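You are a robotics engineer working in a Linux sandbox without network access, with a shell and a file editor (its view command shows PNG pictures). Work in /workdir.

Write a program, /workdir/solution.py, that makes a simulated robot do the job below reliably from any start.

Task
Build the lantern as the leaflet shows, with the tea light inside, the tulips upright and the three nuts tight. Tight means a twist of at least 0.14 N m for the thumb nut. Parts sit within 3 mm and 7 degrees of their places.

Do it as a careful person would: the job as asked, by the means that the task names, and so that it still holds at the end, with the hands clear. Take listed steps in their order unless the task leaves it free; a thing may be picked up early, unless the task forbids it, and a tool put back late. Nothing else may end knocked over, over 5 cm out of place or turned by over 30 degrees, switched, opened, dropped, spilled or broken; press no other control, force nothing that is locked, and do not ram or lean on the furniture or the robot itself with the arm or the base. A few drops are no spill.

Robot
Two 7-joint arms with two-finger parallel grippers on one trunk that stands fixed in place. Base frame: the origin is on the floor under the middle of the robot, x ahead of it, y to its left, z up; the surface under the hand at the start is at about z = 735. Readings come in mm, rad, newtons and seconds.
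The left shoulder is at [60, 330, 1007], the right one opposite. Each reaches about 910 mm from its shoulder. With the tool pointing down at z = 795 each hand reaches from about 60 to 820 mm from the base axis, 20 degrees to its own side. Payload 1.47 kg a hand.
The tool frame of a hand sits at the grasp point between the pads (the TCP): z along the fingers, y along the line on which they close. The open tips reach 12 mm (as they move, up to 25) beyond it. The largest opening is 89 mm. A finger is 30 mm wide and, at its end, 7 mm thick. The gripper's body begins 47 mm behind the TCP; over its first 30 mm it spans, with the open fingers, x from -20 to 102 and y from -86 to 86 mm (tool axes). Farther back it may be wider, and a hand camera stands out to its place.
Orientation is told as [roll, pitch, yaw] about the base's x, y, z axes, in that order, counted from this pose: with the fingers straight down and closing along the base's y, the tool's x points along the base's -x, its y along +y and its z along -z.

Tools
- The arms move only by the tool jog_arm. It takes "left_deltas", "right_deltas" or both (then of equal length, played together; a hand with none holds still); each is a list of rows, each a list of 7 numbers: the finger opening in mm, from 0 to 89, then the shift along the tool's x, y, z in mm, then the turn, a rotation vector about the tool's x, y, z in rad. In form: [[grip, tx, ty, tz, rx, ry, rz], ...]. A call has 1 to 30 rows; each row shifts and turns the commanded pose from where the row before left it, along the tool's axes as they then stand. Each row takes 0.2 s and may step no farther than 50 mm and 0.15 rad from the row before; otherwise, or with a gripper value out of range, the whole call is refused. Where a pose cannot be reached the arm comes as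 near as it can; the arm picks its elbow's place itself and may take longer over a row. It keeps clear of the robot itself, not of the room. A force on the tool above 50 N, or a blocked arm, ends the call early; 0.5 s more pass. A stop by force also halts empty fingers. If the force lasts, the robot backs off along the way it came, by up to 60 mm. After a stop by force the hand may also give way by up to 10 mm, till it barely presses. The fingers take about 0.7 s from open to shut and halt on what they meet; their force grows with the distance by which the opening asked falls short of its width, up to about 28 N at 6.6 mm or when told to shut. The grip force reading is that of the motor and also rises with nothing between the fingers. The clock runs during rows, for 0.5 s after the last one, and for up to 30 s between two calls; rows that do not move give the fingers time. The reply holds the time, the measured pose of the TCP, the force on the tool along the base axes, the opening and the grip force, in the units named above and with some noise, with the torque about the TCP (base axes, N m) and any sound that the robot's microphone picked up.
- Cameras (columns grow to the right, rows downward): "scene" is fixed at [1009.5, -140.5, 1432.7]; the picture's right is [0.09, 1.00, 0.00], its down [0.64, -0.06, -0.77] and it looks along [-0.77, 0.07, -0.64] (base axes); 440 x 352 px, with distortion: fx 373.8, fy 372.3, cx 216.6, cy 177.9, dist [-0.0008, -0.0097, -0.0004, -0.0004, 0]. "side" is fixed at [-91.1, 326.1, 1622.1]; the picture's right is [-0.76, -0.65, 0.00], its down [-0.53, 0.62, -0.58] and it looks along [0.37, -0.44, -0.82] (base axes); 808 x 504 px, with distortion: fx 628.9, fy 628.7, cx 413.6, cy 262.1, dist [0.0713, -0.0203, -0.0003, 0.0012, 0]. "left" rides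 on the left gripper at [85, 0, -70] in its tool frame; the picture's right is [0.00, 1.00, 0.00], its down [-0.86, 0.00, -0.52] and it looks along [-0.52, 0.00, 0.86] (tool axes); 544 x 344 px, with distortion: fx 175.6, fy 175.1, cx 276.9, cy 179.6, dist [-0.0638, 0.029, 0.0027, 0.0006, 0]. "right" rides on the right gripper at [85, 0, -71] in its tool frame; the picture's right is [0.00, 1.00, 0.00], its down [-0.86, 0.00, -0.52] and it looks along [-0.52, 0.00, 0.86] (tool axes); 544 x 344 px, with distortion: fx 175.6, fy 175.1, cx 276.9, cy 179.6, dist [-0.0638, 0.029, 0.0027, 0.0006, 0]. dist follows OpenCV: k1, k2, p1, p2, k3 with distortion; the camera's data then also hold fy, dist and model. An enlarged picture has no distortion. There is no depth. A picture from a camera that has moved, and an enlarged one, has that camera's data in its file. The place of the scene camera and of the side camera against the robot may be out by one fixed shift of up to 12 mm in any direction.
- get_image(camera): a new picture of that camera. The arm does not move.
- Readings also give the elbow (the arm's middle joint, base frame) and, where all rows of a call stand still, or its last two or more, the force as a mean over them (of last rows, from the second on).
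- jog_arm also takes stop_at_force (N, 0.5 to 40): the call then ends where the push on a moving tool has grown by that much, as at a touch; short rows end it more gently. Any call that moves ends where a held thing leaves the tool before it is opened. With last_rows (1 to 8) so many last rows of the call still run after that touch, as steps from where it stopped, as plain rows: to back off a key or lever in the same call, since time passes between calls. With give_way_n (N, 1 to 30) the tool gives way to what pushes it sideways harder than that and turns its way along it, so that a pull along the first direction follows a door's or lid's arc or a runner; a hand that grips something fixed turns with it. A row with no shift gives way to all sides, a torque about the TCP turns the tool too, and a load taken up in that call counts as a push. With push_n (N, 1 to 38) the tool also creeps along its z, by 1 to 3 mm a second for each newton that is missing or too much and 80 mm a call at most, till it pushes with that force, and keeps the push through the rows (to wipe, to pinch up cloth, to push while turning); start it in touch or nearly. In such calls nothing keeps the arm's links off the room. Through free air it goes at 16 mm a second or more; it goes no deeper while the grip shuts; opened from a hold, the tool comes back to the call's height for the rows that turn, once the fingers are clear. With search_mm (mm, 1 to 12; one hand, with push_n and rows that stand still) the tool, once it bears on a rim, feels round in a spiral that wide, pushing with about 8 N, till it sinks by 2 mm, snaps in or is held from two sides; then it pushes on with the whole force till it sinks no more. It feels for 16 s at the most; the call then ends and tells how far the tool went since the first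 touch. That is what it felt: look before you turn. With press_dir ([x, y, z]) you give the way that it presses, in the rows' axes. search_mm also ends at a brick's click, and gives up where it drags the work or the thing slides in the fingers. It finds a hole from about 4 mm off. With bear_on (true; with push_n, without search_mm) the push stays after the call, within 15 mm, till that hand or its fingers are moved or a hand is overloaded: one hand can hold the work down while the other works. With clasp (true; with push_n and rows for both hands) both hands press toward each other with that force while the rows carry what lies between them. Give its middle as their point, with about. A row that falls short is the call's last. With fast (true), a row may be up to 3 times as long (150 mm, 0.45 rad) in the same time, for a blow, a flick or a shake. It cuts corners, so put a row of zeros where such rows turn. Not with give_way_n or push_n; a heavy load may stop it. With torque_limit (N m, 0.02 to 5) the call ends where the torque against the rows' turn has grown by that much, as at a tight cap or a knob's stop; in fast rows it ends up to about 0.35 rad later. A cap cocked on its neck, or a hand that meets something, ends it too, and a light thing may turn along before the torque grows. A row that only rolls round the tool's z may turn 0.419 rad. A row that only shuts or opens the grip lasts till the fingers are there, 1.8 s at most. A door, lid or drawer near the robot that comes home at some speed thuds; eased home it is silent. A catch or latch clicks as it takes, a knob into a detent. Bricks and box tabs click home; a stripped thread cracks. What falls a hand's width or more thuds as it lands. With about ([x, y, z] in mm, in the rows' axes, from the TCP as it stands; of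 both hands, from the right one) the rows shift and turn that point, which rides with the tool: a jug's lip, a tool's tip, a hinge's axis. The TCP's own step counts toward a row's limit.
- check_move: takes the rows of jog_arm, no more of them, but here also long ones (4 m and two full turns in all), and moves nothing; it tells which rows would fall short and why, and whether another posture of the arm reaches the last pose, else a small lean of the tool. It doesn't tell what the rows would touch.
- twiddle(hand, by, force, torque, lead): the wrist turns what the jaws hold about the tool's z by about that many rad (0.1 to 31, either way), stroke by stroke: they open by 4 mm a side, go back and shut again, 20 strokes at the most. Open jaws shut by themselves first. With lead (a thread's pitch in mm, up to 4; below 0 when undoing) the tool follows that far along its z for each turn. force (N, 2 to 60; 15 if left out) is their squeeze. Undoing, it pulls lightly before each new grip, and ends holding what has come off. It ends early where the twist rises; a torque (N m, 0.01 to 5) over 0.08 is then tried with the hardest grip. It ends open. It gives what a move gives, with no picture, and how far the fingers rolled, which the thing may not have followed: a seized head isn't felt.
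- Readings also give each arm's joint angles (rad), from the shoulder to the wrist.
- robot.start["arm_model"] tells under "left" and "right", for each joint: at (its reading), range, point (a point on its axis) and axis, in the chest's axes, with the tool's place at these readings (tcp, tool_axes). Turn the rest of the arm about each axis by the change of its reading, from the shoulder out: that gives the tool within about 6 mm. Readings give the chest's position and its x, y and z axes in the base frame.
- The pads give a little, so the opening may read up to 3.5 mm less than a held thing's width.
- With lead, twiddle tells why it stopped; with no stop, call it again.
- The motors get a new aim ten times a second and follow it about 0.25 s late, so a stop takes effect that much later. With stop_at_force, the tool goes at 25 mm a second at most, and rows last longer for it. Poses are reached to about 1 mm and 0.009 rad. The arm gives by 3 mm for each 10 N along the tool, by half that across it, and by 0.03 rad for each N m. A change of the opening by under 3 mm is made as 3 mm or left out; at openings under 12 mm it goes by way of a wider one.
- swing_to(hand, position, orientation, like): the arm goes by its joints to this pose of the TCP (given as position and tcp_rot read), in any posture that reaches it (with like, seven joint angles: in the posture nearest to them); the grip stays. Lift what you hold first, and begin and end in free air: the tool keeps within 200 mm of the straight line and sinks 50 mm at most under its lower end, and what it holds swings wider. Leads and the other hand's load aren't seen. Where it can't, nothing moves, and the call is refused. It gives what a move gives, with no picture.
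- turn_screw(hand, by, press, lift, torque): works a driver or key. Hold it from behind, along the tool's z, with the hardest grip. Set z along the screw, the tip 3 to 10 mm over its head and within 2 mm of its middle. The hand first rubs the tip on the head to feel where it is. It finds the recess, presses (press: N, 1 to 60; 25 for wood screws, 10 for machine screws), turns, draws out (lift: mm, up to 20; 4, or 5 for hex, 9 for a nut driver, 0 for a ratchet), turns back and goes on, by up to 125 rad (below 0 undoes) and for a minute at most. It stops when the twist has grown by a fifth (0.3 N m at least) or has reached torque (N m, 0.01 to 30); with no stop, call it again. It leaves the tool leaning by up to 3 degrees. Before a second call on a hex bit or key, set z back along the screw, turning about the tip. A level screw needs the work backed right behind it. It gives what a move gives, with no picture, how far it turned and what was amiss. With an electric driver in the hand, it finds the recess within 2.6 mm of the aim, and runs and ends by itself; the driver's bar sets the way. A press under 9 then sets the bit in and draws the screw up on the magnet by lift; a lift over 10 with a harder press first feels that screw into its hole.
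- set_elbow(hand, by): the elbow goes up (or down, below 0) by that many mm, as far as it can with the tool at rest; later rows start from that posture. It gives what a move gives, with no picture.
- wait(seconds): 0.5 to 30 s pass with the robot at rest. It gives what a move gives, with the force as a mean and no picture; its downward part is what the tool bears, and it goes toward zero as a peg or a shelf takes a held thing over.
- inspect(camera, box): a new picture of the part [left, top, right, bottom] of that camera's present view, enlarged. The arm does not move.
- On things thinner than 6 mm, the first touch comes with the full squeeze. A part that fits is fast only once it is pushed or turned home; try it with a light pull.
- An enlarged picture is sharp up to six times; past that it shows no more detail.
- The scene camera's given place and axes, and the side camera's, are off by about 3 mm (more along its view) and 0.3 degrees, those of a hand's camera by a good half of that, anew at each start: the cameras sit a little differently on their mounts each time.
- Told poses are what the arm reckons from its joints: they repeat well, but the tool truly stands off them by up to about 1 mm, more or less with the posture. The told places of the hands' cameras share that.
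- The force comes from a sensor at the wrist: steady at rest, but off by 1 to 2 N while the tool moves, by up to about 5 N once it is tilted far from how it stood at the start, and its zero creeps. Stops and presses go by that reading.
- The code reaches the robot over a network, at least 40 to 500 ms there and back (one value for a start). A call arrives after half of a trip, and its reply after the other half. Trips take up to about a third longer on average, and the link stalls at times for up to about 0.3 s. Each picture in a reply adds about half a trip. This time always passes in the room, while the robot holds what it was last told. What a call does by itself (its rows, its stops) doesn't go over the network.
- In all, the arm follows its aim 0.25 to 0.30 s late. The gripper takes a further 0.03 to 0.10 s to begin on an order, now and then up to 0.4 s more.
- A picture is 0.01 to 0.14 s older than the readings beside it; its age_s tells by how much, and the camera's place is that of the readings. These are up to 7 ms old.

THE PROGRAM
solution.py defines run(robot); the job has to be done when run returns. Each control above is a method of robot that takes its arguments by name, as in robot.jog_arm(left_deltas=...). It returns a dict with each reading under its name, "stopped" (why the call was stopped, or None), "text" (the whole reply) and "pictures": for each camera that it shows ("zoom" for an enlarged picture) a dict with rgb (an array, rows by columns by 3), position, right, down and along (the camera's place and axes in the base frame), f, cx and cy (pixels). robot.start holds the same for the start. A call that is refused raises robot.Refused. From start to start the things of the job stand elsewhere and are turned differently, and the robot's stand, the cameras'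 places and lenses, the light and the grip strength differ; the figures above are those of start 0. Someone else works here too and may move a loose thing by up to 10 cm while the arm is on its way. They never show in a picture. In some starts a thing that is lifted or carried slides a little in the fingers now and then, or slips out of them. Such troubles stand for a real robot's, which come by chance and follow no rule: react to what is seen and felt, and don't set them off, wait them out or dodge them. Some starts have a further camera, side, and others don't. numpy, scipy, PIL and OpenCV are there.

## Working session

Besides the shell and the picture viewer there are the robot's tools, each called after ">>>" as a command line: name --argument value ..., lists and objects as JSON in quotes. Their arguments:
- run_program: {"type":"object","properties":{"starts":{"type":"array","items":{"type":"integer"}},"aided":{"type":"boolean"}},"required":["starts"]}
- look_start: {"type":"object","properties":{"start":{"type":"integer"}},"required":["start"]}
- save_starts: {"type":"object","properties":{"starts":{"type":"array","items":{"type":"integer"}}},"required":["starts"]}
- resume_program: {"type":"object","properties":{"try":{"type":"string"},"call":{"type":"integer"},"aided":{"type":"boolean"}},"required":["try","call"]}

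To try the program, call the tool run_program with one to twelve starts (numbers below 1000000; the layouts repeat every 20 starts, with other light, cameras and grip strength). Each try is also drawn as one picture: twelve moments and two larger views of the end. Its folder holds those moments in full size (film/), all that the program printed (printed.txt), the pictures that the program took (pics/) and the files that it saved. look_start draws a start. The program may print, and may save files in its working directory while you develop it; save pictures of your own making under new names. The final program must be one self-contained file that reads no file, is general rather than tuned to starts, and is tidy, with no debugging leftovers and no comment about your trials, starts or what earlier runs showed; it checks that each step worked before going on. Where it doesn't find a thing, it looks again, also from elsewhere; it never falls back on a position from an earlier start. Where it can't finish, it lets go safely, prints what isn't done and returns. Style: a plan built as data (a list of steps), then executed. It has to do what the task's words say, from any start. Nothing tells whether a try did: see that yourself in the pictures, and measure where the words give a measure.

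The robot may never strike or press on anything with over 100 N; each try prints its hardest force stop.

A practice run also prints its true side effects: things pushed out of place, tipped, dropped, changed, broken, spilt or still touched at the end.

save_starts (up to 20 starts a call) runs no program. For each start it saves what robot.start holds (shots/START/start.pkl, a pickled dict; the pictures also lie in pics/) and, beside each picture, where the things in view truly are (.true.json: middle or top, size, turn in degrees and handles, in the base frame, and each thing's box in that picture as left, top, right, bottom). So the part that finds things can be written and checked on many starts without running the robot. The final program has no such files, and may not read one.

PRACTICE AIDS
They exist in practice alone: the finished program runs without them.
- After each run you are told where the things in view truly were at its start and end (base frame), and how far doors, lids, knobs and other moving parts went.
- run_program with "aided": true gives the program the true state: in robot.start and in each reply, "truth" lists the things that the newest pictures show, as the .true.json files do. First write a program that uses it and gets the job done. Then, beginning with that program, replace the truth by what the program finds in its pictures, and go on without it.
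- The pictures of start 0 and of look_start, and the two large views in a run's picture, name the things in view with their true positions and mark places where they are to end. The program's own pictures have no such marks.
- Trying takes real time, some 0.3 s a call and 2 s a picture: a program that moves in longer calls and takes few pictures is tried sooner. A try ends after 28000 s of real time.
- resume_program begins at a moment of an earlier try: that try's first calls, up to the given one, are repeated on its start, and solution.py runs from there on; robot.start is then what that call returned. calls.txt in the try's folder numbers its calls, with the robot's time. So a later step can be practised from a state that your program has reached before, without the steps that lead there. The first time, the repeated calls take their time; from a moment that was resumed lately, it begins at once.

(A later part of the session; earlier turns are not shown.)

```bash
cd /workdir && cat src/50_build.py src/60_plan.py; cat dev/rec.py dev/x1.py dev/drop.py dev/build.sh
```

```text
# ---------------------------------------------------------------- the work

ATTEMPTS, HOME = 7, 3.0
NUDGES = [(0, 0), (1, 0), (-1, 0), (0, 1.5), (0, -1.5), (2, 0), (-2, 0),
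          *product((1, -1), (1.5, -1.5))]
TIGHT, PITCH = 0.2, 0.8


class Builder(Crew):
    """Carries out the steps of the plan."""

    def take_aim(self, part, move):
        """The move, corrected by a look at the lantern from where the hand will come down."""
        hand = self.use(move.hand)
        self.travel(hand, self.bench.aloft(self.bench.lifted(part.kind, move.goal) @ move.grip))
        return replace(move, goal=self.register(hand) @ move.goal)

    def reach_for(self, part, move):
        """Brings the fingers to a part, after a last look that it is still there."""
        hand, kind = self.use(move.hand), part.kind
        part.pose = move.origin
        aloft, near, tool = move.approach(self.bench, kind)
        hand.set_grip(move.opening)
        self.travel(hand, aloft)
        hand.move(near)
        log('pick', hand.name, tool, 'hold', (kind.holds + [DRAG]).index(move.hold), move.opening, 'cost', move.cost, 'to', move.goal @ move.grip)
        hidden = move.hold.width < 3
        if not hidden and not lies_there(hand.look(part.middle, kind.size + 6), part):
            raise Trouble("it has been moved")
        if hand.feel(tool, 6, 5) and distance(hand.pose[:3, 3], tool[:3, 3]) > 4:
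            raise Trouble("the fingers met something on their way down")

    def drag(self, part, move):
        hand = move.hand
        hand.feel(raised(hand.aim, -20), 3)
        log('drag', hand.pose, hand.force)
        rows = hand.rows_to(move.goal @ inverse(move.origin) @ hand.aim, 3)
        hand.jog(hand.still(3) + rows, push_n=5, press_dir=hand.downward)
        log('dragged', hand.pose, hand.force)
        self.let_go(hand)
        part.pose = move.goal

    def pick(self, part, move):
        """Shuts the fingers on a part and draws it up."""
        hand, width, tool = move.hand, move.hold.width, move.origin @ move.grip
        if self.bench.headroom(apply(tool, gripper_points(width))) < 0.5:
            hand.scrape_shut(width)
        else:
            hand.set_grip(0)
        log('grip', hand.opening, hand.force, (inverse(hand.pose) @ tool)[:3, 3])
        if abs(hand.opening - width) > min(4.5, 0.6 * width):
            raise Trouble("the fingers did not get hold of it")
        miss = inverse(hand.pose) @ tool
        miss = shift(miss[:3, 3] * (X + Z)) @ twist(rotation_vector(miss) * Y)
        hand.load = Load(part, move.hold, miss @ inverse(move.grip), hand.opening)
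        self.bench.loose.remove(part)
        if not self.bench.on_lantern(part):
            self.bench.holders.append(part.holder)
        hand.move(raised(hand.aim, 25), pace=10)

    def look_in_hand(self, hand):
        """Sees how the held part sits in the fingers now."""
        load, kind = hand.load, hand.load.part.kind
        thought = hand.pose @ load.held
        view = hand.look(apply(thought, kind.middle), kind.size + (20 if kind.sheet else 10))
        score, pose = locate_held(view, kind, thought, load.hold)
        log('in hand', score, (inverse(hand.pose) @ pose - load.held)[:3, 3], np.degrees(rotation_vector(inverse(hand.pose) @ pose @ inverse(load.held))), hand.opening, true_offset(kind, thought), keep=(kind.name, load.held, kind.holds.index(load.hold)))
        if kind.sheet and load.hold is kind.holds[0]:
            pose = raised(thought, -hand.above(pose))
        if score > 0.3:
            load.held = inverse(hand.pose) @ pose

    def lift(self, hand):
        hand.move(hand.placing(self.bench.lifted(hand.load.part.kind, hand.aim @ hand.load.held)))

    def bring(self, hand, goal):
        """Carries the held part to a place above its goal."""
        self.lift(hand)
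        self.travel(hand, hand.placing(self.bench.lifted(hand.load.part.kind, goal)))

    def lower(self, hand, goal, entry):
        """Lowers the held part home, feeling round wherever it catches."""
        kind, hold = hand.load.part.kind, hand.load.hold
        self.look_in_hand(hand)
        hand.settle(hand.placing(raised(goal, entry + 5)))
        caught = kind.sheet and hand.feel(raised(hand.aim, -9), 3, 0.5)
        if kind.sheet and hold is not kind.holds[0]:
            return not caught and self.ease_in(hand, goal)
        if caught:
            log('caught', (hand.pose @ hand.load.held)[:3, 3] - goal[:3, 3], hand.force)
            self.feel_round(hand, goal)
        for near_enough in (HOME, HOME + 1.5, HOME + 2):
            hand.feel(raised(hand.aim, -hand.above(goal) - 4), 5, 2.5)
            log('lower', bool(hand.reading['stopped']), (hand.pose @ hand.load.held)[:3, 3] - goal[:3, 3], hand.force)
            if hand.above(goal) > near_enough:
                self.look_in_hand(hand)
            before = hand.above(goal)
            if before < near_enough:
                return True
            self.feel_round(hand, goal)
            if before - 1.5 < hand.above(goal) < min(entry - 30, kind.bite):
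                return True
        return hand.above(goal) < near_enough

    def feel_round(self, hand, goal):
        hand.jog(hand.still(8), push_n=6, search_mm=4, press_dir=hand.downward)
        hand.aim = shift(hand.pose[:3, 3]) @ attitude(hand.placing(goal))
        log('search', hand.reading['stopped'], (hand.pose @ hand.load.held)[:3, 3] - goal[:3, 3], hand.force)

    def ease_in(self, hand, goal):
        """Lowers a sheet that would swivel in the fingers if it were pressed."""
        hand.feel(raised(hand.aim, -hand.above(goal) - 4), 5, 2.5)
        log('ease', (hand.pose @ hand.load.held)[:3, 3] - goal[:3, 3], hand.force)
        self.look_in_hand(hand)
        return distance((hand.pose @ hand.load.held)[:3, 3], goal[:3, 3]) < 12

    def let_go(self, hand):
        hand.load = None
        hand.set_grip(hand.opening + RELEASE_ROOM)
        hand.move(hand.aim @ shift(0, 0, -40), pace=15)
        self.rise(hand)
        hand.set_grip(WIDE_OPEN)

    def put_down(self, hand, goal):
        kind = hand.load.part.kind
        self.bring(hand, goal)
        hand.move(hand.placing(raised(goal, 15 + kind.bite)))
        hand.feel(hand.placing(raised(goal, -1)), 4, 3)
        log('rest', goal, 'tool', hand.pose, hand.above(goal))
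        self.let_go(hand)
        self.bench.loose.append(Part(kind, goal))

    def fetch(self, step):
        """Takes up the step's part, first setting it down elsewhere if it lies awkwardly.

        Gives the move that is to take it to its seat, or None if it is there already.
        """
        for _ in range(6):
            for part in self.find(step.kind):
                if step.is_met_by(part, self.bench.lantern):
                    self.bench.loose.remove(part)
                    return None
                move = Planner(self.bench, self.hands, part, step.seat, self.tried).best()
                if move:
                    break
                log('no move')
            else:
                raise Trouble(f"no {step.kind.name} is to be seen where the fingers can get at it")
            self.tried.append(move)
            if move.fitting:
                move = self.take_aim(part, move)
            self.reach_for(part, move)
            if move.hold is DRAG:
                self.drag(part, move)
                continue
            self.pick(part, move)
            if move.fitting:
                return move
            self.put_down(move.hand, move.goal)
        raise Trouble("it does not come to lie well")

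    def insert(self, step, hand, goal):
        entry = (hand.lantern @ step.seat)[2, 3] + step.entry - goal[2, 3]
        self.bring(hand, goal)
        for nudge in NUDGES:
            if self.lower(hand, goal @ shift(nudge, 0), entry):
                self.let_go(hand)
                return
            self.lift(hand)
        raise Trouble("it does not go down into its place")

    def install(self, step):
        """Fetches a part, sets it in its place and looks that it sits there."""
        move = self.fetch(step)
        if move:
            with self.mishaps(step):
                self.insert(step, move.hand, move.goal)
            self.check(step)
        self.bench.seat(Part(step.kind, step.seat))

    def tighten(self, step):
        """Runs a nut down its thread till the twist tells that it is tight."""
        hand, hold = self.use(self.nearer((self.bench.lantern @ step.seat)[:3, 3])), NUT.holds[0]
        yaw = turn(Z, hand.yaw + 45 * hand.side)
        tool = raised(shift((hand.lantern @ step.seat)[:3, 3]) @ yaw @ hold.tool(), 1.5)
        self.travel(hand, raised(tool, CRUISE))
        tool = self.register(hand) @ tool
        hand.set_grip(hold.release)
        hand.settle(raised(tool, 25))
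        for _ in range(5):
            if hand.feel(shift(tool[:3, 3]) @ pointing(hand.facing), 6, 5):
                raise Trouble("the fingers met something beside the nut")
            stopped = hand.twiddle(by=13, force=15, torque=TIGHT, lead=PITCH)
            log('twiddle', hand.pose, hand.pose[:3, 3] - tool[:3, 3], hand.opening, {k: v for k, v in hand.reading.items() if not k.startswith(('left_', 'right_', 'chest', 'truth', 'text', 'pict'))})
            if stopped and "torque" in stopped:
                self.let_go(hand)
                self.bench.seat(Part(NUT, step.seat))
                self.check(step)
                return
        raise Trouble("it does not get tight")

    def check(self, step):
        """Looks that the step's part is in its seat; one that sits askew counts as loose."""
        hand = self.hand
        for retry in (0, 1):
            if retry:
                self.register(hand)
            part = self.seen_at(step.kind, hand.lantern @ step.seat, retry)
            if part and step.is_met_by(part, hand.lantern):
                return
        if part and self.bench.lacks(step.kind):
            self.bench.loose.append(part)
        raise Trouble("it sits askew" if part else "it is not in its place")

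    def withdraw(self):
        """Puts back what the working hand holds, and takes the hand clear."""
        hand = self.hand
        with suppress(*self.faults):
            if hand.load:
                self.put_down(hand, hand.load.part.pose)
        with suppress(*self.faults):
            if hand.load:
                hand.feel(raised(hand.aim, TABLE - hand.aim[2, 3]), 4, 5)
        with suppress(*self.faults):
            self.let_go(hand)

    @property
    def faults(self):
        return Trouble, self.robot.Refused  #DEV
        return Trouble, self.robot.Refused, ValueError, IndexError, cv2.error

    @contextmanager
    def mishaps(self, step):
        try:
            yield
        except self.faults as fault:
            print(f"{step.title}: {fault}")
            log('TROUBLE', fault, self.hand.reading['stopped'], self.hand.pose)
            self.robot.get_image(camera=self.hand.name)  #DEV
            if self.hand:
                self.withdraw()

    def carry_out(self, step):
        """Tries a step, looking round afresh after each failure; tells whether it is done."""
        self.tried = []
        for attempt in range(ATTEMPTS):
            log('==', step.title, round(self.hands[0].reading['clock'] if not self.hand else self.hand.reading['clock']))
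            self.attempt = attempt
            with self.mishaps(step):
                if attempt and step.action is Builder.install:
                    self.take_stock()
                step.action(self, step)
                return True
        return False

    def finish(self):
        """Takes both hands clear of the work."""
        with suppress(*self.faults):
            if self.hand:
                self.park(self.hand)


# ---------------------------------------------------------------- the plan

@dataclass(frozen=True, eq=False)
class Step:
    title: str
    action: Callable
    kind: Kind = None
    seat: np.ndarray = None  # in the lantern's frame
    entry: float = 0.0       # how far above the seat the part begins to engage
    play: float = 5.0        # how far above or below the seat the part may be seen afterwards

    def is_met_by(self, part, lantern):
        off = inverse(lantern @ self.seat) @ part.pose
        x, y, z = apply(off, self.kind.middle) - self.kind.middle
        tilt = wrap(angle(off[:3, 2], Z), 180)
        yaw = wrap(heading(off[:3, 0]), self.kind.period or 1)
        return np.hypot(x, y) < 3 and abs(z) < self.play and np.hypot(tilt, yaw) < 6


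def corner(index, height):
    return turn(Z, 60 * index) @ shift(ROD_CIRCLE, 0, height) @ turn(Z, 30)


def side(index, height):
    """The side that follows a corner anticlockwise, seen from above."""
    return turn(Z, 60 * index + 30) @ shift(ROD_CIRCLE * np.sqrt(0.75), 0, height) @ turn(Z, 90)


INSTALL, TIGHTEN = Builder.install, Builder.tighten
SLOT, THREAD = POST_TOP - LEDGE, 5.5

PLAN = [
    Step("find the base and the parts", Builder.get_ready),
    Step("cup on the pedestal", INSTALL, CUP, shift(0, 0, PEDESTAL), 4),
    Step("tea light in the cup", INSTALL, TEA_LIGHT, shift(0, 0, PEDESTAL + 2), 10),
    *[Step(f"post {k + 1}", INSTALL, POST, corner(k, PLATE), rod_top(k)[2] - PLATE)
      for k in range(6)],
    *[Step(f"blue panel {k + 1}", INSTALL, BLUE_PANEL, side(2 * k + 1, LEDGE), SLOT)
      for k in range(3)],
    *[Step(f"yellow panel {k + 1}", INSTALL, YELLOW_PANEL, side(2 * k, LEDGE), SLOT)
      for k in range(3)],
    Step("top ring", INSTALL, RING, shift(0, 0, POST_TOP), LONG_ROD - POST_TOP),
    *[Step(f"nut {k + 1} on its rod", INSTALL, NUT, corner(2 * k, RING_TOP + THREAD), 6.5, 3.5)
      for k in range(3)],
    *[Step(f"nut {k + 1} tight", TIGHTEN, NUT, corner(2 * k, RING_TOP), play=3.5)
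      for k in range(3)],
    Step("roof", INSTALL, ROOF, shift(0, 0, RING_TOP - 7), 8),
]


def run(robot):
    builder = Builder(robot)
    undone = list(dropwhile(builder.carry_out, PLAN))
    builder.finish()
    if undone:
        print("Not done:", ", ".join(step.title for step in undone))


# ---- dev recorder
import pickle as _pk, time as _tm
_out=open('out.txt','w',buffering=1);_keep={}
def log(*a,keep=None):
    def f(x):
        if isinstance(x,np.ndarray):
            if x.shape==(4,4):
                if x[2,2]<-.3: return f"<{f(x[:3,3])} yaw{(heading(x[:3,1])-90)%360:.0f} lean{np.degrees(np.arcsin(x[2,0])):.0f}/{np.degrees(np.arcsin(x[2,1])):.0f}>"
                return f"<{f(x[:3,3])} tilt{angle(x[:3,2],Z):.1f}@{heading(x[:3,2]):.0f} yaw{heading(x[:3,0]):.1f}>"
            return '['+' '.join(f'{v:.1f}' for v in x.ravel())+']'
        if isinstance(x,(list,tuple)): return '('+' '.join(map(f,x))+')'
        if isinstance(x,float): return f'{x:.2f}'
        return str(x)
    if keep is not None: _keep[len(_R.log)-1]=(a[0],keep)
    print(len(_R.log)-1,*map(f,a),file=_out)
Hand.force=property(lambda s:np.array(s.reading[s.name+"_force"],float))
class _Rec:
    def __init__(s,robot): s.r=robot; s.start=robot.start; s.Refused=robot.Refused; s.log=[('start',{},robot.start)]
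    def __getattr__(s,n):
        f=getattr(s.r,n)
        def g(**kw):
            try: r=f(**kw)
            except s.Refused as e:
                s.log.append((n,kw,str(e))); log('REFUSED',n,e); raise
            q=dict(r);q['pictures']={k:dict(p,rgb=cv2.imencode('.png',p['rgb'])[1].ravel()) for k,p in r.get('pictures',{}).items()}
            s.log.append((n,kw,q))
            for k in r:
                if 'leant' in k: print('   !! call',len(s.log)-1,k,r[k])
                if 'leant' in k or 'sound' in k or 'heard' in k: log('!!',k,r[k])
            return r
        return g
_NM={'candle cup':'cup','tea light':'tea light','corner post':'post','blue tulip panel':'blue panel','yellow tulip panel':'yellow panel','top ring':'ring','lantern roof':'roof'}
def true_offset(kind,pose):
    m=apply(pose,kind.middle);c=[t for t in _R.log[-1][2].get('truth',[]) if _NM.get(t['name'])==kind.name and distance(t['centre'],m)<60]
    if not c: return ''
    t=min(c,key=lambda t:distance(t['centre'],m));return ('true',t['centre']-m,t.get('tilt'))
def scene_zoom(robot,p):
    u,v=View(_R.log[3][2]['pictures']['scene'] if 'scene' in _R.log[3][2]['pictures'] else robot.get_image(camera='scene')['pictures']['scene']).project(p)
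    robot.inspect(camera='scene',box=[int(u-37),int(v-30),int(u+37),int(v+30)])
_states={};_co=Builder.carry_out
def _carry(self,step):
    globals()['_B']=self;globals()['_step']=step
    if not self.hand: return _co(self,step)
    b=self.bench;d=dict(vars(b));d['holders']=list(d['holders'])
    for k in('loose','seated','refuted'): d[k]=[(p.kind.name,p.pose,p.merit) for p in d[k]]
    _states[step.title]=dict(call=sum(isinstance(x[2],dict) for x in _R.log)-1,bench=d,hands=[(h.mount,h.lantern) for h in self.hands],hand=self.hand.name)
    _pk.dump(_states,open('states.pkl','wb'))
    return _co(self,step)
Builder.carry_out=_carry
_run=run
def run(robot):
    R=_Rec(robot); globals()['_R']=R
    try: _run(R)
    finally:
        log('cpu',_tm.process_time())
        _pk.dump(R.log,open('log.pkl','wb'));_pk.dump(_keep,open('keep.pkl','wb'))


# ---- dev experiment: entry window of a panel
PLAN[:] = [s for s in PLAN if s.kind in (None, POST) or s.kind.sheet]
_ins = Builder.insert
_n = [0]
def _true(hand):
    p = apply(hand.pose @ hand.load.held, BLUE_PANEL.middle)
    t = min([t for t in hand.reading['truth'] if 'panel' in t['name']], key=lambda t: distance(t['centre'], p))
    return (np.array(t['centre']) - p) @ hand.pose[:3, :3], t['tilt'], t['foot_top_z']
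def _insert(self, step, hand, goal):
    if not step.kind.sheet or hand.load.hold is not step.kind.holds[0]: return _ins(self, step, hand, goal)
    _n[0] += 1; n = _n[0]; sign = 1 if n % 2 else -1
    force, pace = [(3, 0.5), (3, 0.2), (6, 0.5)][(n - 1) // 2 % 3]
    self.bring(hand, goal); self.look_in_hand(hand)
    for dx, dy in [(0, 0), (.7, 0), (-.7, 0), (0, 1.2), (0, -1.2), (1.2, 0), (-1.2, 0), (0, 2), (0, -2), (1.7, 0), (-1.7, 0), (2.3, 0), (-2.3, 0), (3, 0)]:
        g = goal @ shift(sign * dx, dy, 0)
        hand.settle(hand.placing(raised(g, SLOT + 5)))
        before = (inverse(goal) @ hand.pose @ hand.load.held)[:3, 3]; f0 = hand.force
        c = hand.feel(raised(hand.aim, -10), force, pace)
        log('TRY', force, pace, (sign * dx, dy), before, c, (inverse(goal) @ hand.pose @ hand.load.held)[:3, 3], hand.force - f0, _true(hand))
        hand.move(hand.placing(raised(g, SLOT + 12)), 10)
        if _true(hand)[1] >= 2:
            self.lift(hand)
            self.look_in_hand(hand)
            hand.move(shift(unit((goal - hand.lantern)[:3, 3] * [1, 1, 0]) * 45) @ hand.aim)
            self.look_in_hand(hand)
            log('OVERBOARD', _true(hand))
            spot = self.bench.free_spot(Part(step.kind, shift(self.bench.lantern[:3, 3] + [-100, 150, 0])), hand.shoulder)
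            rest = shift(spot) @ attitude(goal)
            self.bring(hand, rest)
            hand.move(hand.placing(raised(rest, 15)))
            hand.feel(hand.placing(raised(rest, -15)), 4, 1)
            log('TOUCH', _true(hand), hand.above(rest))
            load, hand.load = hand.load, None
            hand.set_grip(9); hand.jog(hand.still(3)); hand.set_grip(0); hand.load = load
            log('REGRIP', _true(hand), hand.above(rest), hand.opening)
            self.look_in_hand(hand)
            off = _true(hand)[0]; hand.load.held = shift(off * [1, 0, 1]) @ hand.load.held
            self.bring(hand, goal); self.look_in_hand(hand)
    return _ins(self, step, hand, goal)
Builder.insert = _insert
ATTEMPTS = 2
# ---- dev: deliberate releases in mid-carry, to practise the recovery
_rng=np.random.default_rng();_bring=Builder.bring;_dropped=set()
def _bring2(self,hand,goal):
    kind=hand.load.part.kind
    if _step.title in _dropped or not DROP(_step,_rng): return _bring(self,hand,goal)
    _dropped.add(_step.title)
    a=hand.placing(self.bench.lifted(kind,hand.aim@hand.load.held));hand.move(a)
    b=hand.placing(self.bench.lifted(kind,goal));f=_rng.uniform(.05,.85)
    c=shift(a[:3,3]+f*(b-a)[:3,3])@twist(np.clip(f*rotation_vector(b@inverse(a)),-.6,.6))@attitude(a)
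    rows=hand.rows_to(c,35);load,hand.load=hand.load,None;hand.grip=min(89,load.width+25)
    for r in rows[-2:]: r[0]=hand.grip
    hand.jog(rows);log('INJECTED DROP',f,hand.pose)
    raise Trouble('injected drop')
Builder.bring=_bring2
#!/bin/bash
cd /workdir; cat src/*.py "$@" > solution.py; cat src/*.py > dev/sol.py; python3 -c "compile(open('solution.py').read(),'s','exec')"
```

```bash
cd /workdir && ls; ls runs 2>/dev/null | tail -20; cat dev/show.sh dev/firstgo.py dev/off.py dev/sub.py dev/final.py; cat /tmp/c.py
```

```text
dev
pics
runs
shots
solution.py
src
start0
016_start6
016_start9
017_start13
017_start16
018_start13
018_start16
020_start20
020_start22
021_start21
021_start23
021_start24
021_start25
021_start27
021_start30
021_start33
021_start36
021_start37
021_start39
023_start45
023_start53
#!/bin/bash
# show.sh RUN FROM_PATTERN TO_PATTERN [width]
awk "/== $2/{f=1} /== $3/{f=0} f" /workdir/runs/$1/out.txt | grep -v " stock \| rod " | sed 's/stopped in row [0-9]* ([a-z]* hand): //; s/; the commanded pose is now the measured one//; s/it sank and bears again, or is held from two sides/sank/; s/\.0\b//g' | cut -c1-${4:-170}
import re,sys,glob,numpy as np
np.set_printoptions(precision=1,suppress=True)
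vec=lambda l:[np.array(x.split(),float) for x in re.findall(r'\[(.*?)\]',l)]
tot={}
for d in sorted(glob.glob(f'/workdir/runs/{sys.argv[1]}*')):
    H={'left':[],'right':[]};miss=[];state=0;cal={}
    for l in open(d+'/out.txt'):
        w=l.split()
        if w[1]=='calib': cal[w[2]]=vec(l)[2]
        if w[1]=='==': title=w[2] if w[2] not in('blue','yellow') else 'panel'
        if w[1]=='pick': h=w[2];state=1;yaw=re.findall(r'yaw(\d+)',l)[-1]
        if w[1]=='in' and state==1: H[h].append(vec(l)[0]);state=2
        if w[1]=='lower' and state==2:
            state=0;bad=vec(l)[0][2]>1.8;tot.setdefault(title,[]).append(bad)
            if bad: miss.append(f'{title}:{h[0]}{yaw}:{vec(l)[0][2]:.0f}')
    print(d[-7:],*[f"{h[0]} {np.median(v,0)}" for h,v in H.items() if v],'r-l',cal['right']-cal['left'],*miss)
print({k:f'{sum(v)}/{len(v)}' for k,v in tot.items()})
import sys,pickle,json,glob,time; sys.path.insert(0,'/workdir/dev')
import sol
from sol import *
from vis import save,gam
np.set_printoptions(suppress=True,linewidth=200,precision=2)
def loadlog(run):
    L=pickle.load(open(f'/workdir/runs/{run}/log.pkl','rb'))
    for n,kw,r in L:
        if isinstance(r,dict):
            for p in r.get('pictures',{}).values():
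                if p['rgb'].ndim==1: p['rgb']=cv2.imdecode(p['rgb'],1)
    return L
def toolpose(r,n):
    return shift(r[n+'_position'])@twist(Rotation.from_euler('xyz',r[n+'_tcp_rot']).as_rotvec())@FINGERS_DOWN
def views(L,mounts={}):
    V={};last=L[0][2]
    for i,(n,kw,r) in enumerate(L):
        if not isinstance(r,dict): continue
        if 'left_position' in r: last=r
        if n in('inspect','get_image'):
            c=kw['camera'];p=list(r['pictures'].values())[0]
            V[i]=View(p,toolpose(last,c),last[c+'_width'],mounts.get(c,np.eye(4))) if c in('left','right') else View(p)
            V[i].cam=c
    return V
def draw(v,edges,pose,crop=True,n=400,g=0.6,size=400):
    im=gam(v.rgb,g);P,uv,nn=v.outline(edges,pose,n)
    if len(P)==0: return cv2.resize(im,(size,size*346//544))
    o=np.zeros(2);s=size/544
    if crop:
        lo,hi=uv.min(0),uv.max(0);c=(lo+hi)/2;h=(hi-lo).max()/2*1.15+4;o=c-h;s=size/(2*h)
        im=cv2.warpAffine(im,np.array([[s,0,-o[0]*s],[0,s,-o[1]*s]]),(size,size),flags=cv2.INTER_CUBIC)
    else: im=cv2.warpAffine(im,np.array([[s,0,0],[0,s,0]]),(size,int(346*s)),flags=cv2.INTER_CUBIC)
    for u in (uv-o)*s:
        x,y=np.rint(u).astype(int)
        if 0<=y<im.shape[0] and 0<=x<im.shape[1]: im[y,x]=(255,0,255)
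    return im
def pp(T):
    return f"{T[:3,3]} up{T[:2,2]*1000} yaw{heading(T[:3,0]):.2f}"
def flat(v,T,half,s,grid=0,g=.6):
    n=int(2*half*s);q=(np.arange(n)-(n-1)/2)/s
    A,B=np.meshgrid(q,q,indexing='ij');im=gam(v.sample(v.project(apply(T,np.stack([A,B,0*A],-1)))),g)
    if grid:
        o=im.copy()
        for k in range(-int(half/grid),int(half/grid)+1):
            j=int(round((n-1)/2+k*grid*s));col=(255,0,0) if k%5==0 else (0,255,255)
            cv2.line(o,(j,0),(j,n),col);cv2.line(o,(0,j),(n,j),col)
        im=cv2.addWeighted(im,.8,o,.2,0)
    return im
def rzmap(vs,poses,rs,zs,section=None,near=0):
    """edge energy for rims of scale r at height z"""
    sec=CIRCLE if section is None else section
    a,b=sec,np.roll(sec,-1,0);k=max(1,120//len(sec));f=((np.arange(k)+.5)/k)[:,None,None]
    q=(a+(b-a)*f).reshape(-1,2);t=np.tile(unit(b-a),(k,1));M=0
    R,Zz=np.meshgrid(rs,zs)
    for v,T in zip(vs,poses):
        g=cv2.GaussianBlur(v.rgb,(0,0),.7);gx,gy=(cv2.Scharr(g,cv2.CV_32F,k,1-k)/32 for k in(1,0))
        P=apply(T,np.concatenate([R.reshape(-1,1,1)*q,np.broadcast_to(Zz.reshape(-1,1,1),(R.size,len(q),1))],-1))
        uv=v.project(P);d=unit(v.project(P+np.pad(t,[(0,0),(0,1)])@T[:3,:3].T*.1)-uv);uv=uv.astype(np.float32)
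        sx,sy=(cv2.remap(m,uv[...,0],uv[...,1],cv2.INTER_LINEAR) for m in(gx,gy))
        e=np.linalg.norm(sx*d[...,1:]-sy*d[...,:1],axis=2)-np.linalg.norm(sx*d[...,:1]+sy*d[...,1:],axis=2)
        M=M+np.sqrt(np.sqrt(np.maximum(e,0)).mean(1)).reshape(R.shape)
    return M/len(vs)
def peaks(M,rs,zs,n=8):
    from scipy.ndimage import maximum_filter
    i,j=np.nonzero(M==maximum_filter(M,7));o=np.argsort(-M[i,j])[:n]
    return ' '.join(f"(r{rs[j[k]]:.1f} z{zs[i[k]]:.1f} {M[i[k],j[k]]:.2f})" for k in o)
def bundle(fn,par,groups,its=10,reach=1.0,fitmount=True,psig=1.0,tilt=1e-4,verbose=True,zsig=50):
    """groups: list of dict(views, pose, mount). par: dict name->value"""
    from scipy.spatial import cKDTree
    names=list(par);x=np.array([par[k] for k in names],float);x0=x.copy();n=len(x)
    for w in np.geomspace(reach,.35,its):
        E=fn(**dict(zip(names,x)));tree=cKDTree(E[:,:3])
        D=[]
        for k in range(n):
            for eps in(1e-6,-1e-6):
                F=fn(**dict(zip(names,x+eps*np.eye(n)[k])))
                if F.shape==E.shape: break
            D.append((F[:,:3]-E[:,:3])/eps if F.shape==E.shape else 0*E[:,:3])
        D=np.array(D).reshape(n,len(E),3)
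        N=n+12*len(groups);H=np.zeros((N,N));b=np.zeros(N);H[:n,:n]=np.eye(n)/psig**2;b[:n]=(x0-x)/psig**2;sc=[]
        for gi,g in enumerate(groups):
            o=n+12*gi;sg=np.r_[50,50,zsig,tilt,tilt,1,[1.5 if fitmount else 1e-5]*3,[.003 if fitmount else 1e-8]*3]
            H[o:o+12,o:o+12]+=np.diag(sg**-2.)
            if fitmount: b[o+6:o+12]-=np.r_[g['mount'][:3,3],rotation_vector(g['mount'])]/sg[6:]**2
            T=g['pose']
            for v in g['views']:
                v.pose=v.told@g['mount'];P,W,m,wt=edge_equations(v,E,T,w);sc.append(wt.sum())
                if not len(P): continue
                idx=tree.query(apply(inverse(T),P))[1];J=np.zeros((len(P),N))
                J[:,:n]=np.einsum('kij,ij->ik',D[:,idx],W@T[:3,:3]);J[:,o:o+3]=W;J[:,o+3:o+6]=np.cross(P-T[:3,3],W)
                J[:,o+6:o+9]=-W@v.pose[:3,:3];J[:,o+9:o+12]=-np.cross(P-v.eye,W)@v.pose[:3,:3]
                H+=J.T*wt@J/.05**2;b+=J.T*wt@m/.05**2
        d=np.linalg.solve(H,b);x+=d[:n]
        for gi,g in enumerate(groups):
            e=d[n+12*gi:];g['pose']=shift(e[:3])@about(g['pose'][:3,3],twist(e[3:6]))@g['pose'];g['mount']=g['mount']@shift(e[6:9])@twist(e[9:12])
    if verbose:
        print({k:round(float(v),2) for k,v in zip(names,x)},'score',np.array(sc))
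        for g in groups: print('  ',pp(g['pose']),'mount',g['mount'][:3,3],rotation_vector(g['mount'])*1000)
    return dict(zip(names,x))
NM={'candle cup':'cup','tea light':'tea light','corner post':'post','blue tulip panel':'blue panel','yellow tulip panel':'yellow panel','top ring':'ring','lantern roof':'roof'}
K={k.name:k for k in KINDS}
sol.log=lambda *a,**k:None;sol.true_offset=lambda *a:""
def outlines(run): return open(f'/workdir/runs/{run}/out.txt').read().split('\n')
def mounts(run):
    import re
    M={}
    for l in outlines(run):
        if ' calib ' in l:
            a,b=[np.array(x.split(),float) for x in re.findall(r'\[(.*?)\]',l)[:2]];M[l.split()[2]]=shift(a)@twist(b/1000)
    return M
def truth(L,i,name,p):
    c=[t for t in L[i][2].get('truth',[]) if NM.get(t['name'])==name]
    return min(c,key=lambda t:distance(t['centre'],p)) if c else dict(centre=p,tilt=0,yaw=0)
class _R: pass
def restore(run,title,L=None):
    st=pickle.load(open(f'/workdir/runs/{run}/states.pkl','rb'))[title]
    s0=L[0][2] if L else loadlog(run)[0][2]
    r=_R();r.start=s0;r.get_image=lambda camera:s0
    B=Builder(r);d=st['bench']
    if 'fitted' in d: d['seated']=[(n,inverse(d['lantern'])@p,m) for n,p,m in d.pop('fitted')]
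    for k in('loose','seated','refuted'): d[k]=[Part(K[n],p,m) for n,p,m in d.get(k,[])]
    d['holders']=[Part(K[h[0]],h[1]).holder if isinstance(h,tuple) else h for h in d['holders']]
    vars(B.bench).update(d)
    for h,(m,l) in zip(B.hands,st['hands']): h.mount,h.lantern=m,l
    return B
def keeps(run): return pickle.load(open(f'/workdir/runs/{run}/keep.pkl','rb'))
def ft(T): return f"{T[:3,3].round()} y{(heading(T[:3,1])-90)%360:.0f} l{angle(T[:3,2],-Z):.0f}"
def fp(T): return f"{T[:3,3].round(1)} t{angle(T[:3,2],Z):.1f}@{heading(T[:3,2]):.0f} y{heading(T[:3,0]):.1f}"
class Run:
    """lazy access to a run's pictures"""
    def __init__(s,run):
        s.run=run;s.L=pickle.load(open(f'/workdir/runs/{run}/log.pkl','rb'));s.M=mounts(run);s.K=keeps(run);s.ids=[i for i,x in enumerate(s.L) if x[0] in('inspect','get_image') and isinstance(x[2],dict)]
        for p in s.L[0][2]['pictures'].values():
            if p['rgb'].ndim==1: p['rgb']=cv2.imdecode(p['rgb'],1)
        try: s.M=dict(zip(('left','right'),[m for m,l in list(pickle.load(open(f'/workdir/runs/{run}/states.pkl','rb')).values())[0]['hands']]))
        except Exception: pass
    def view(s,i):
        n,kw,r=s.L[i];c=kw['camera'];p=dict(list(r['pictures'].values())[0]);p['rgb']=cv2.imdecode(p['rgb'],1)
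        last=next(x[2] for x in s.L[i::-1] if isinstance(x[2],dict) and 'left_position' in x[2])
        v=View(p,toolpose(last,c),last[c+'_width'],s.M.get(c,np.eye(4))) if c in('left','right') else View(p);v.cam=c;v.i=i;return v
    def last(s,i,n=1): return [s.view(j) for j in [j for j in s.ids if j<=i][-n:]]
    def kept(s,what,name=None): return [(i,k) for i,(w,k) in s.K.items() if w==what and (name is None or name in k[0])]
    def truth(s,i,name,p): return truth(s.L,i,name,p)
    def builder(s,title): return restore(s.run,title,s.L)
import os
def sub(f,a,b,n=1):
    if not os.path.exists(f): f=f'/workdir/src/{f}.py'
    s=open(f).read()
    if a not in s: print('!!! NOT FOUND',f,a[:90]); return
    open(f,'w').write(s.replace(a,b) if n==0 else s.replace(a,b,n))
import glob,re,sys
src=''.join(open(f).read() for f in sorted(glob.glob('/workdir/src/*.py')))
out=[l for l in src.split('\n') if not re.match(r'\s*log\(',l) and not l.endswith('#DEV')]
s='\n'.join(out);compile(s,'s','exec')
open(sys.argv[1] if len(sys.argv)>1 else '/workdir/solution.py','w').write(s)
for i,l in enumerate(out):
    if len(l)>100: print(i+1,len(l),l)
print(len(out),'lines')
from off import *
import sys
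R=Run(sys.argv[1])
for i in range(int(sys.argv[2]),int(sys.argv[3])+1):
    n,kw,r=R.L[i]
    if not isinstance(r,dict) or 'left_position' not in r: print(i,n);continue
    h='left' if 'left_deltas' in kw or kw.get('hand')=='left' else 'right' if 'right_deltas' in kw or kw.get('hand')=='right' else sys.argv[4]
    rows=np.array(kw.get(h+'_deltas',[[0]*7]))
    print(i,n,len(rows),rows[:,1:4].sum(0),{k:v for k,v in kw.items() if 'deltas' not in k and k not in('like','orientation','hand')},'->',r[h+'_position'],r[h+'_tcp_rot'],'F',r[h+'_force'],'elb',r[h+'_elbow'],'J',np.array(r[h+'_joint angles']),(r['stopped'] or '')[:60])
```

```bash
cd /workdir && diff -r src dev/keep/src_021 && echo same; for r in 23 27 36; do echo "--- $r"; dev/show.sh 021_start$r "blue panel 1" "top ring" 150 | grep -v "measure\|last look\|register\| grip " | head -60; done
```

```text
same
--- 23
440 == blue panel 1 704
457 pick left <[455.7 197.9 813.5] yaw90 lean-0/-0> hold 0 22.00 cost 0.95 to <[365.5 -52 831.7] yaw90 lean0/-0>
464 in hand 0.86 [-0.2 0.9 0.1] [0 -0.1 -0.3] 2.00 (true [0.6 -0 1.1] 0)
467 caught [0.1 0.1 85.7] [0.4 0.1 -0.2]
468 search sank [2.8 2.9 80.3] [-0.1 -0.1 0.5]
469 lower True [3 2.6 80.4] [0.2 0.2 -0.1]
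471 in hand 0.57 [0.4 -1.1 -3] [0.2 -0 -0.2] 2.00 (true [0.2 -0.5 0.9] 5)
472 search None [1.2 3.1 12.4] [0 -1.2 0.1]
473 lower True [1.7 2.8 5.5] [0.3 -1.3 0.3]
475 in hand 0.38 [-0.7 1 9.6] [-0.3 0 -0] 2.00 (true [0 -0.9 -2.2] 1)
485 check blue panel 0.85 0.69 [0.6 -0 1.8] [-0 0.1 -0.2] (true [1.5 0 2.3] 0)
485 == blue panel 2 785
501 pick left <[286.1 197.8 813.1] yaw90 lean-0/0> hold 0 22.00 cost 2.29 to <[445.6 -98.8 831.5] yaw29 lean-0/-0>
508 in hand 0.90 [0.7 0.8 -0.5] [-0.2 -0.1 -0.4] 2.00 (true [0.3 0.1 2.4] 0)
513 lower True [-0 -0.3 0.9] [0.5 -0.1 -0.3]
523 check blue panel 0.93 0.85 [-0.4 -0.2 1.6] [0 0.1 -0] (true [0.4 -0.2 2.5] 0)
523 == blue panel 3 846
539 pick left <[391.1 278.1 813.3] yaw90 lean-0/-0> hold 0 22.00 cost 1.38 to <[446.5 -5.7 832] yaw149 lean0/0>
546 in hand 0.84 [-0.5 0.7 -0.2] [-0.1 0.3 -0.4] 2.00 (true [-0.2 0.2 1.5] 0)
549 caught [2.7 -2 86.5] [2.4 -1.4 -1]
550 search sank [5.1 -1.3 70.2] [0.7 -0.6 -1.2]
551 lower True [4.8 -1.5 62.3] [0.2 -0.6 -0.3]
553 in hand 0.36 [-0 -0.1 0.7] [-0 0 0.1] 2.00 (true [-0.9 1 5.7] 9)
554 search the force on the tool passed its limit at 50 N (the readings are from after the stop) [1.1 0.2 53.6] [0.3 1.2 -1.1]
555 lower True [0.6 0.4 50.1] [-0.1 0.7 -0.5]
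557 in hand 0.37 [-0.8 -0 -2] [-0 -0.1 1.5] 2.00 (true [2 -1.6 32.9] 7)
558 search sank [-1.1 2.6 31.7] [1 0.2 0.3]
559 lower True [-1.1 2.6 31.2] [1.2 -0.4 -0.6]
561 in hand 0.29 [1.7 2.5 35.3] [-0.2 0 0.1] 2.00 (true [1.8 -2.3 30.8] 7)
562 search sank [-1.6 3 25.6] [1.2 0 -0.1]
565 in hand 0.36 [0.2 0.6 29.5] [-0.3 -0 0.8] 2.00 (true [3.1 -2.7 30.8] 5)
569 lower True [-0 -0.1 17.5] [0 0.5 -1.2]
571 in hand 0.35 [0.7 0 24.1] [0.1 0 2.3] 2.00 
580 check blue panel 0.93 0.85 [0.2 0.1 1.4] [-0 0.2 -1] (true [4.5 -1.3 2] 0)
580 == yellow panel 1 965
596 pick left <[374.1 197 813.5] yaw90 lean-0/0> hold 0 22.00 cost 1.34 to <[396 -5.4 831.9] yaw28 lean-0/-0>
603 in hand 0.87 [-0.1 0.6 0.2] [0 -0 -0.3] 2.00 (true [0.6 0.4 0.4] 0)
608 lower True [0.3 -0.4 1.4] [0.2 0.4 -0.5]
618 check yellow panel 0.82 0.74 [0.4 0.1 1.5] [-0 0 -0] (true [1 0.4 2.1] 0)
618 == yellow panel 2 1026
634 pick left <[479.5 277.7 813.4] yaw90 lean-0/-0> hold 0 22.00 cost 1.37 to <[392.9 -98 831.9] yaw148 lean0/0>
641 in hand 0.76 [-0.2 -0 -0.4] [0.2 0.4 0.8] 2.00 (true [0.3 0.1 1.1] 0)
646 lower True [0.7 -0.4 1.7] [0.5 0.1 -0.9]
656 check yellow panel 0.75 0.67 [0.1 -0.1 -1.3] [-0.1 0 0.6] (true [1.1 -1 2.1] 0)
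656 == yellow panel 3 1091
672 pick left <[310.9 277.7 816.4] yaw90 lean-0/-0> hold 0 22.00 cost 2.08 to <[474.9 -54.5 832.1] yaw88 lean0/-0>
679 in hand 0.85 [-0 1.1 3.4] [-0.1 -0 0.2] 2.00 (true [0.5 -0.2 -1.8] 0)
684 lower True [1 -0.1 0.9] [0.8 0 -0.6]
694 check yellow panel 0.84 0.76 [-0 -0.3 1.2] [0 -0 -0.3] (true [1.1 -0.5 1.8] 0)
--- 27
446 == blue panel 1 809
462 pick left <[606.8 248.3 813.7] yaw90 lean-0/-0> hold 0 22.00 cost 1.71 to <[515.7 -2.1 832.1] yaw90 lean-0/-0>
469 in hand 0.81 [-0.3 0.8 0.3] [0.1 -0.3 -0.2] 2.10 (true [0.5 0 1.2] 0)
479 lower True [0.5 0.6 1.1] [0.3 0 -0.4]
489 check blue panel 0.73 0.65 [-0 0.4 1.4] [0.1 0 0.3] (true [0.3 0.1 1.9] 0)
489 == blue panel 2 886
505 pick left <[436.9 248.3 813.5] yaw90 lean-0/-0> hold 0 22.00 cost 2.55 to <[596.3 -48.5 832] yaw30 lean-0/0>
512 in hand 0.79 [0.6 0.2 0.2] [-0.1 -0 0.2] 2.10 (true [-0.6 0.9 0.3] 0)
515 caught [-0 0.4 82.1] [-0.3 0.5 0]
516 search sank [2.2 -1.1 57.5] [0.6 -0.4 -1.8]
517 lower True [2.2 -1.1 57.2] [-0.3 -0.1 -0.8]
519 in hand 0.39 [-0.8 -0.4 0.7] [-0.2 0 -0.7] 2.10 (true [2.7 3.1 2.8] 6)
520 search sank [1.7 -1.3 50.6] [-0.4 0 -0.6]
521 lower True [1.8 -1.5 50.1] [-0.2 -0.5 -1.2]
523 in hand 0.24 [-1.1 -0.8 5.2] [0.3 -0 -0.6] 2.10 (true [2.4 3.2 3.9] 5)
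524 search sank [1.6 -1.7 44.7] [-0.6 0.2 -0.8]
525 lower True [1.7 -1.9 44.3] [-0.7 0 -1.4]
527 in hand 0.34 [0.7 -0.2 19] [0.1 0 -0.2] 2.10 (true [2.6 2.9 3.7] 4)
528 search sank [1.1 -2.2 -20.5] [0.6 -0.6 0.4]
538 check blue panel 0.71 0.63 [0.2 0.1 -1] [-0.1 -0.2 -0.2] (true [1.7 -0.5 2] 0)
538 == blue panel 3 997
554 pick left <[540.8 328.5 814] yaw90 lean-0/-0> hold 0 22.00 cost 1.83 to <[596 44.5 832.1] yaw150 lean-0/-0>
561 in hand 0.86 [-0.4 0.8 0.4] [0.1 0.2 -0.5] 2.10 (true [1 -0.3 0.7] 0)
566 lower True [0.8 0 1.7] [0 0.3 -0.3]
576 check blue panel 0.70 0.54 [0.4 0.1 1.7] [-0 0.1 0.3] (true [1 0.5 1.9] 0)
576 == yellow panel 1 1069
592 pick left <[522 248 817] yaw90 lean-0/0> hold 0 22.00 cost 1.74 to <[542.8 44.4 832.3] yaw30 lean-0/0>
599 in hand 0.86 [0.2 0.6 3.9] [0.1 0.3 -1] 2.10 (true [0.5 -0.5 -2.9] 0)
604 lower True [0.2 -0.3 0.1] [0 0.5 -0.4]
614 check yellow panel 0.59 0.51 [0.6 -0.1 1.6] [0 0.1 0.2] (true [1.2 -0.4 1.7] 0)
614 == yellow panel 2 1140
630 pick left <[626 327.6 814.2] yaw90 lean-0/0> hold 0 22.00 cost 2.34 to <[542.7 -48.9 832.3] yaw151 lean-0/-0>
637 in hand 0.79 [-1.2 0.7 0.4] [0 -0.3 0] 2.10 (true [0.1 -0.3 0.1] 0)
642 lower True [0.9 0 1.5] [-0.1 0 -0.2]
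652 check yellow panel 0.66 0.58 [-1 0.3 1.4] [0.1 0.1 -0.1] (true [0.3 -0.1 1.7] 0)
652 == yellow panel 3 1214
668 pick left <[456.1 328.2 814.9] yaw90 lean-0/-0> hold 0 22.00 cost 2.22 to <[623.1 -1.8 832] yaw91 lean-0/-0>
675 in hand 0.82 [-0.6 0.5 1.4] [0.4 -0.2 -0.2] 2.10 (true [0.3 0.3 -0.2] 0)
680 lower True [1.2 -0.1 1.4] [-0.4 0 -0.4]
690 check yellow panel 0.63 0.55 [0.2 0 1.5] [0.2 0.1 0.3] (true [0.9 0.8 2] 0)
--- 36
502 == blue panel 1 885
518 pick left <[386.1 248.5 813.4] yaw90 lean-0/0> hold 0 22.00 cost 1.30 to <[466.8 -1 832] yaw90 lean0/0>
525 in hand 0.86 [-0.8 0.5 0.1] [-0 0.3 -0.6] 2.00 (true [-0.6 0.1 0.9] 0)
530 caught [-1.5 0.1 79.1] [0 0.1 0.1]
531 search sank [-0.9 -4.3 69.8] [-0.1 -0.4 0.5]
532 lower True [-0.6 -4.4 69.5] [0.5 0.3 -0.4]
534 in hand 0.60 [0.1 0.7 -3.4] [-0.1 0.1 0.2] 2.00 (true [-0.2 -1 4.6] 10)
535 search sank [-1.3 -4.2 67.1] [0.8 0.4 0.2]
536 lower True [-0.9 -4.2 66.5] [0.5 1.1 -0.6]
538 in hand 0.57 [-0.3 0.6 0.1] [-0 0.2 0.6] 2.00 (true [-1.1 -0.8 1.5] 8)
539 search sank [-0.7 -3 59.7] [-0.1 1.6 0.3]
540 lower True [-0.6 -3.1 59.7] [0 1.1 0.2]
542 in hand 0.40 [0.5 0.2 9.9] [-0 0.1 -0.5] 2.00 (true [-0.5 -1.1 1.4] 7)
543 search sank [-0.2 -3 47.6] [1.2 -0.2 -0.3]
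546 in hand 0.48 [-3.4 1.1 34.4] [0.1 -0.9 0.1] 2.00 (true [-0.8 -0.1 12] 6)
550 lower True [0.8 -0.6 33.4] [0.4 0.5 1.3]
552 in hand 0.45 [-0.8 0.8 21.9] [-0.4 0 -0.2] 2.00 (true [1.4 -1.5 46.6] 8)
553 search None [9.7 -4.1 -60.9] [-0.1 3.5 0.9]
554 lower False [9.7 -2.4 -2.8] [2.3 0.5 -0.9]
563 check blue panel 0.24 0.16 [-0.3 0.4 0.7] [0 -0 0.4] 
575 check blue panel 0.19 0.11 [-0.1 -0.7 0.1] [-0.3 0 -0.2] 
575 TROUBLE it is not in its place None <[469.5 94.3 921.7] yaw120 lean0/0>
579 == blue panel 1 1064
610 pick left <[501.4 84.6 797.2] yaw182 lean12/16> hold 10 89.00 cost 4.13 to <[355.1 -111.5 769.9] yaw0 lean-15/0>
613 TROUBLE the fingers met something on their way down the force on the tool changed by as much as was asked; the commanded pose now lies on the row'
618 == blue panel 1 1156
649 pick left <[501.3 84.7 797.6] yaw2 lean-12/-16> hold 9 89.00 cost 4.50 to <[375.4 -91.1 769.9] yaw90 lean15/0>
658 rest <[414.9 -111.5 754.2] tilt90@180 yaw90> tool <[375.8 -91.8 770.7] yaw90 lean15/0> 0.06
678 pick left <[557.6 249.4 813.7] yaw90 lean-0/-0> hold 0 22.00 cost 2.73 to <[466.2 -0.8 832.4] yaw90 lean0/0>
685 in hand 0.85 [-0.2 0.3 0.4] [0.1 0.4 -0.4] 2.00 (true [-0.5 -1.1 1.2] 0)
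690 lower True [0.4 -0.5 1] [-0.2 0.3 0.8]
700 check blue panel 0.80 0.72 [0.1 -0.6 1.1] [0.1 0 0] (true [-0.2 -1.2 1.6] 0)
700 == blue panel 2 1326
716 pick left <[491.9 329.3 813.4] yaw90 lean-0/-0> hold 0 22.00 cost 2.13 to <[546.6 -47.6 832] yaw30 lean0/0>
723 in hand 0.92 [0.4 0.7 0] [0.1 -0.3 -0.4] 2.00 (true [-1 -0.2 0.9] 0)
728 lower True [0.6 -0.7 0.9] [0.2 0.2 1]
738 check blue panel 0.73 0.65 [0.3 0.3 1.1] [0.1 -0.1 -0.3] (true [-0.6 -1.4 2] 0)
738 == blue panel 3 1396
754 pick left <[346.7 -110.8 773.1] yaw180 lean45/-0> hold 2 71.00 cost 13.48 to <[534.1 23.9 880.4] yaw60 lean-45/0>
758 floor <[346.2 -111.5 770.5] yaw180 lean45/-0> [-0.7 0.9 1.5]
766 in hand 0.95 [-0.7 0.2 6.1] [0.1 -3 -0.1] 50.80 (true [0.4 1.1 -3.4] 4)
770 ease [0.8 0 -4.5] [-0.5 1 1.2]
772 in hand 0.75 [-0.1 0.2 -0.2] [0 -0.2 -0.1] 50.80 (true [-0.6 -0.9 1.3] 1)
781 check blue panel 0.96 0.88 [0.7 -0.2 1.2] [0.1 -0.1 -0.5] (true [0.2 -0.9 1.8] 0)
781 == yellow panel 1 1479
797 pick left <[472.1 248.7 813.9] yaw90 lean-0/0> hold 0 22.00 cost 1.44 to <[493.2 45.8 832.6] yaw30 lean0/0>
804 in hand 0.84 [-0.1 0.8 0.2] [0.1 0.3 -0.4] 2.00 (true [-0.2 -0 1.2] 0)
808 lower True [0.4 -0.5 39.2] [0 0.6 0]
810 in hand 0.36 [-1.3 0.8 5.9] [0.2 -0.1 -0.1] 2.00 (true [-1.6 -1.4 -3.9] 2)
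811 search None [0.9 1.7 -0.9] [2.6 -1.2 3.9]
812 lower True [0.8 1.5 -0.9] [2.5 -1.3 0.6]
822 check yellow panel 0.59 0.51 [1.1 0.1 0.4] [0.1 -0.1 0.2] (true [-1.2 0.2 1.4] 0)
822 == yellow panel 2 1568
838 pick left <[573.8 329.4 813.8] yaw90 lean-0/0> hold 0 22.00 cost 1.73 to <[492.7 -46.8 832.3] yaw150 lean-0/0>
845 in hand 0.87 [-0.3 0.1 -0.1] [-0.2 -0.3 -0] 2.00 (true [-0.7 -0.4 0.7] 0)
852 lower True [0.4 -0.8 1.4] [0.2 0 1]
862 check yellow panel 0.76 0.68 [0.6 -0.5 0.9] [0.1 0.1 0] (true [0.3 -1.2 1.7] 0)
862 == yellow panel 3 1641
878 pick left <[403 328.6 813.6] yaw90 lean-0/-0> hold 0 22.00 cost 1.95 to <[573.3 -0 832] yaw90 lean0/0>
885 in hand 0.88 [-0.3 1 0.3] [-0.1 -0.1 -0.1] 2.00 (true [-1.2 -1.1 0.1] 0)
```

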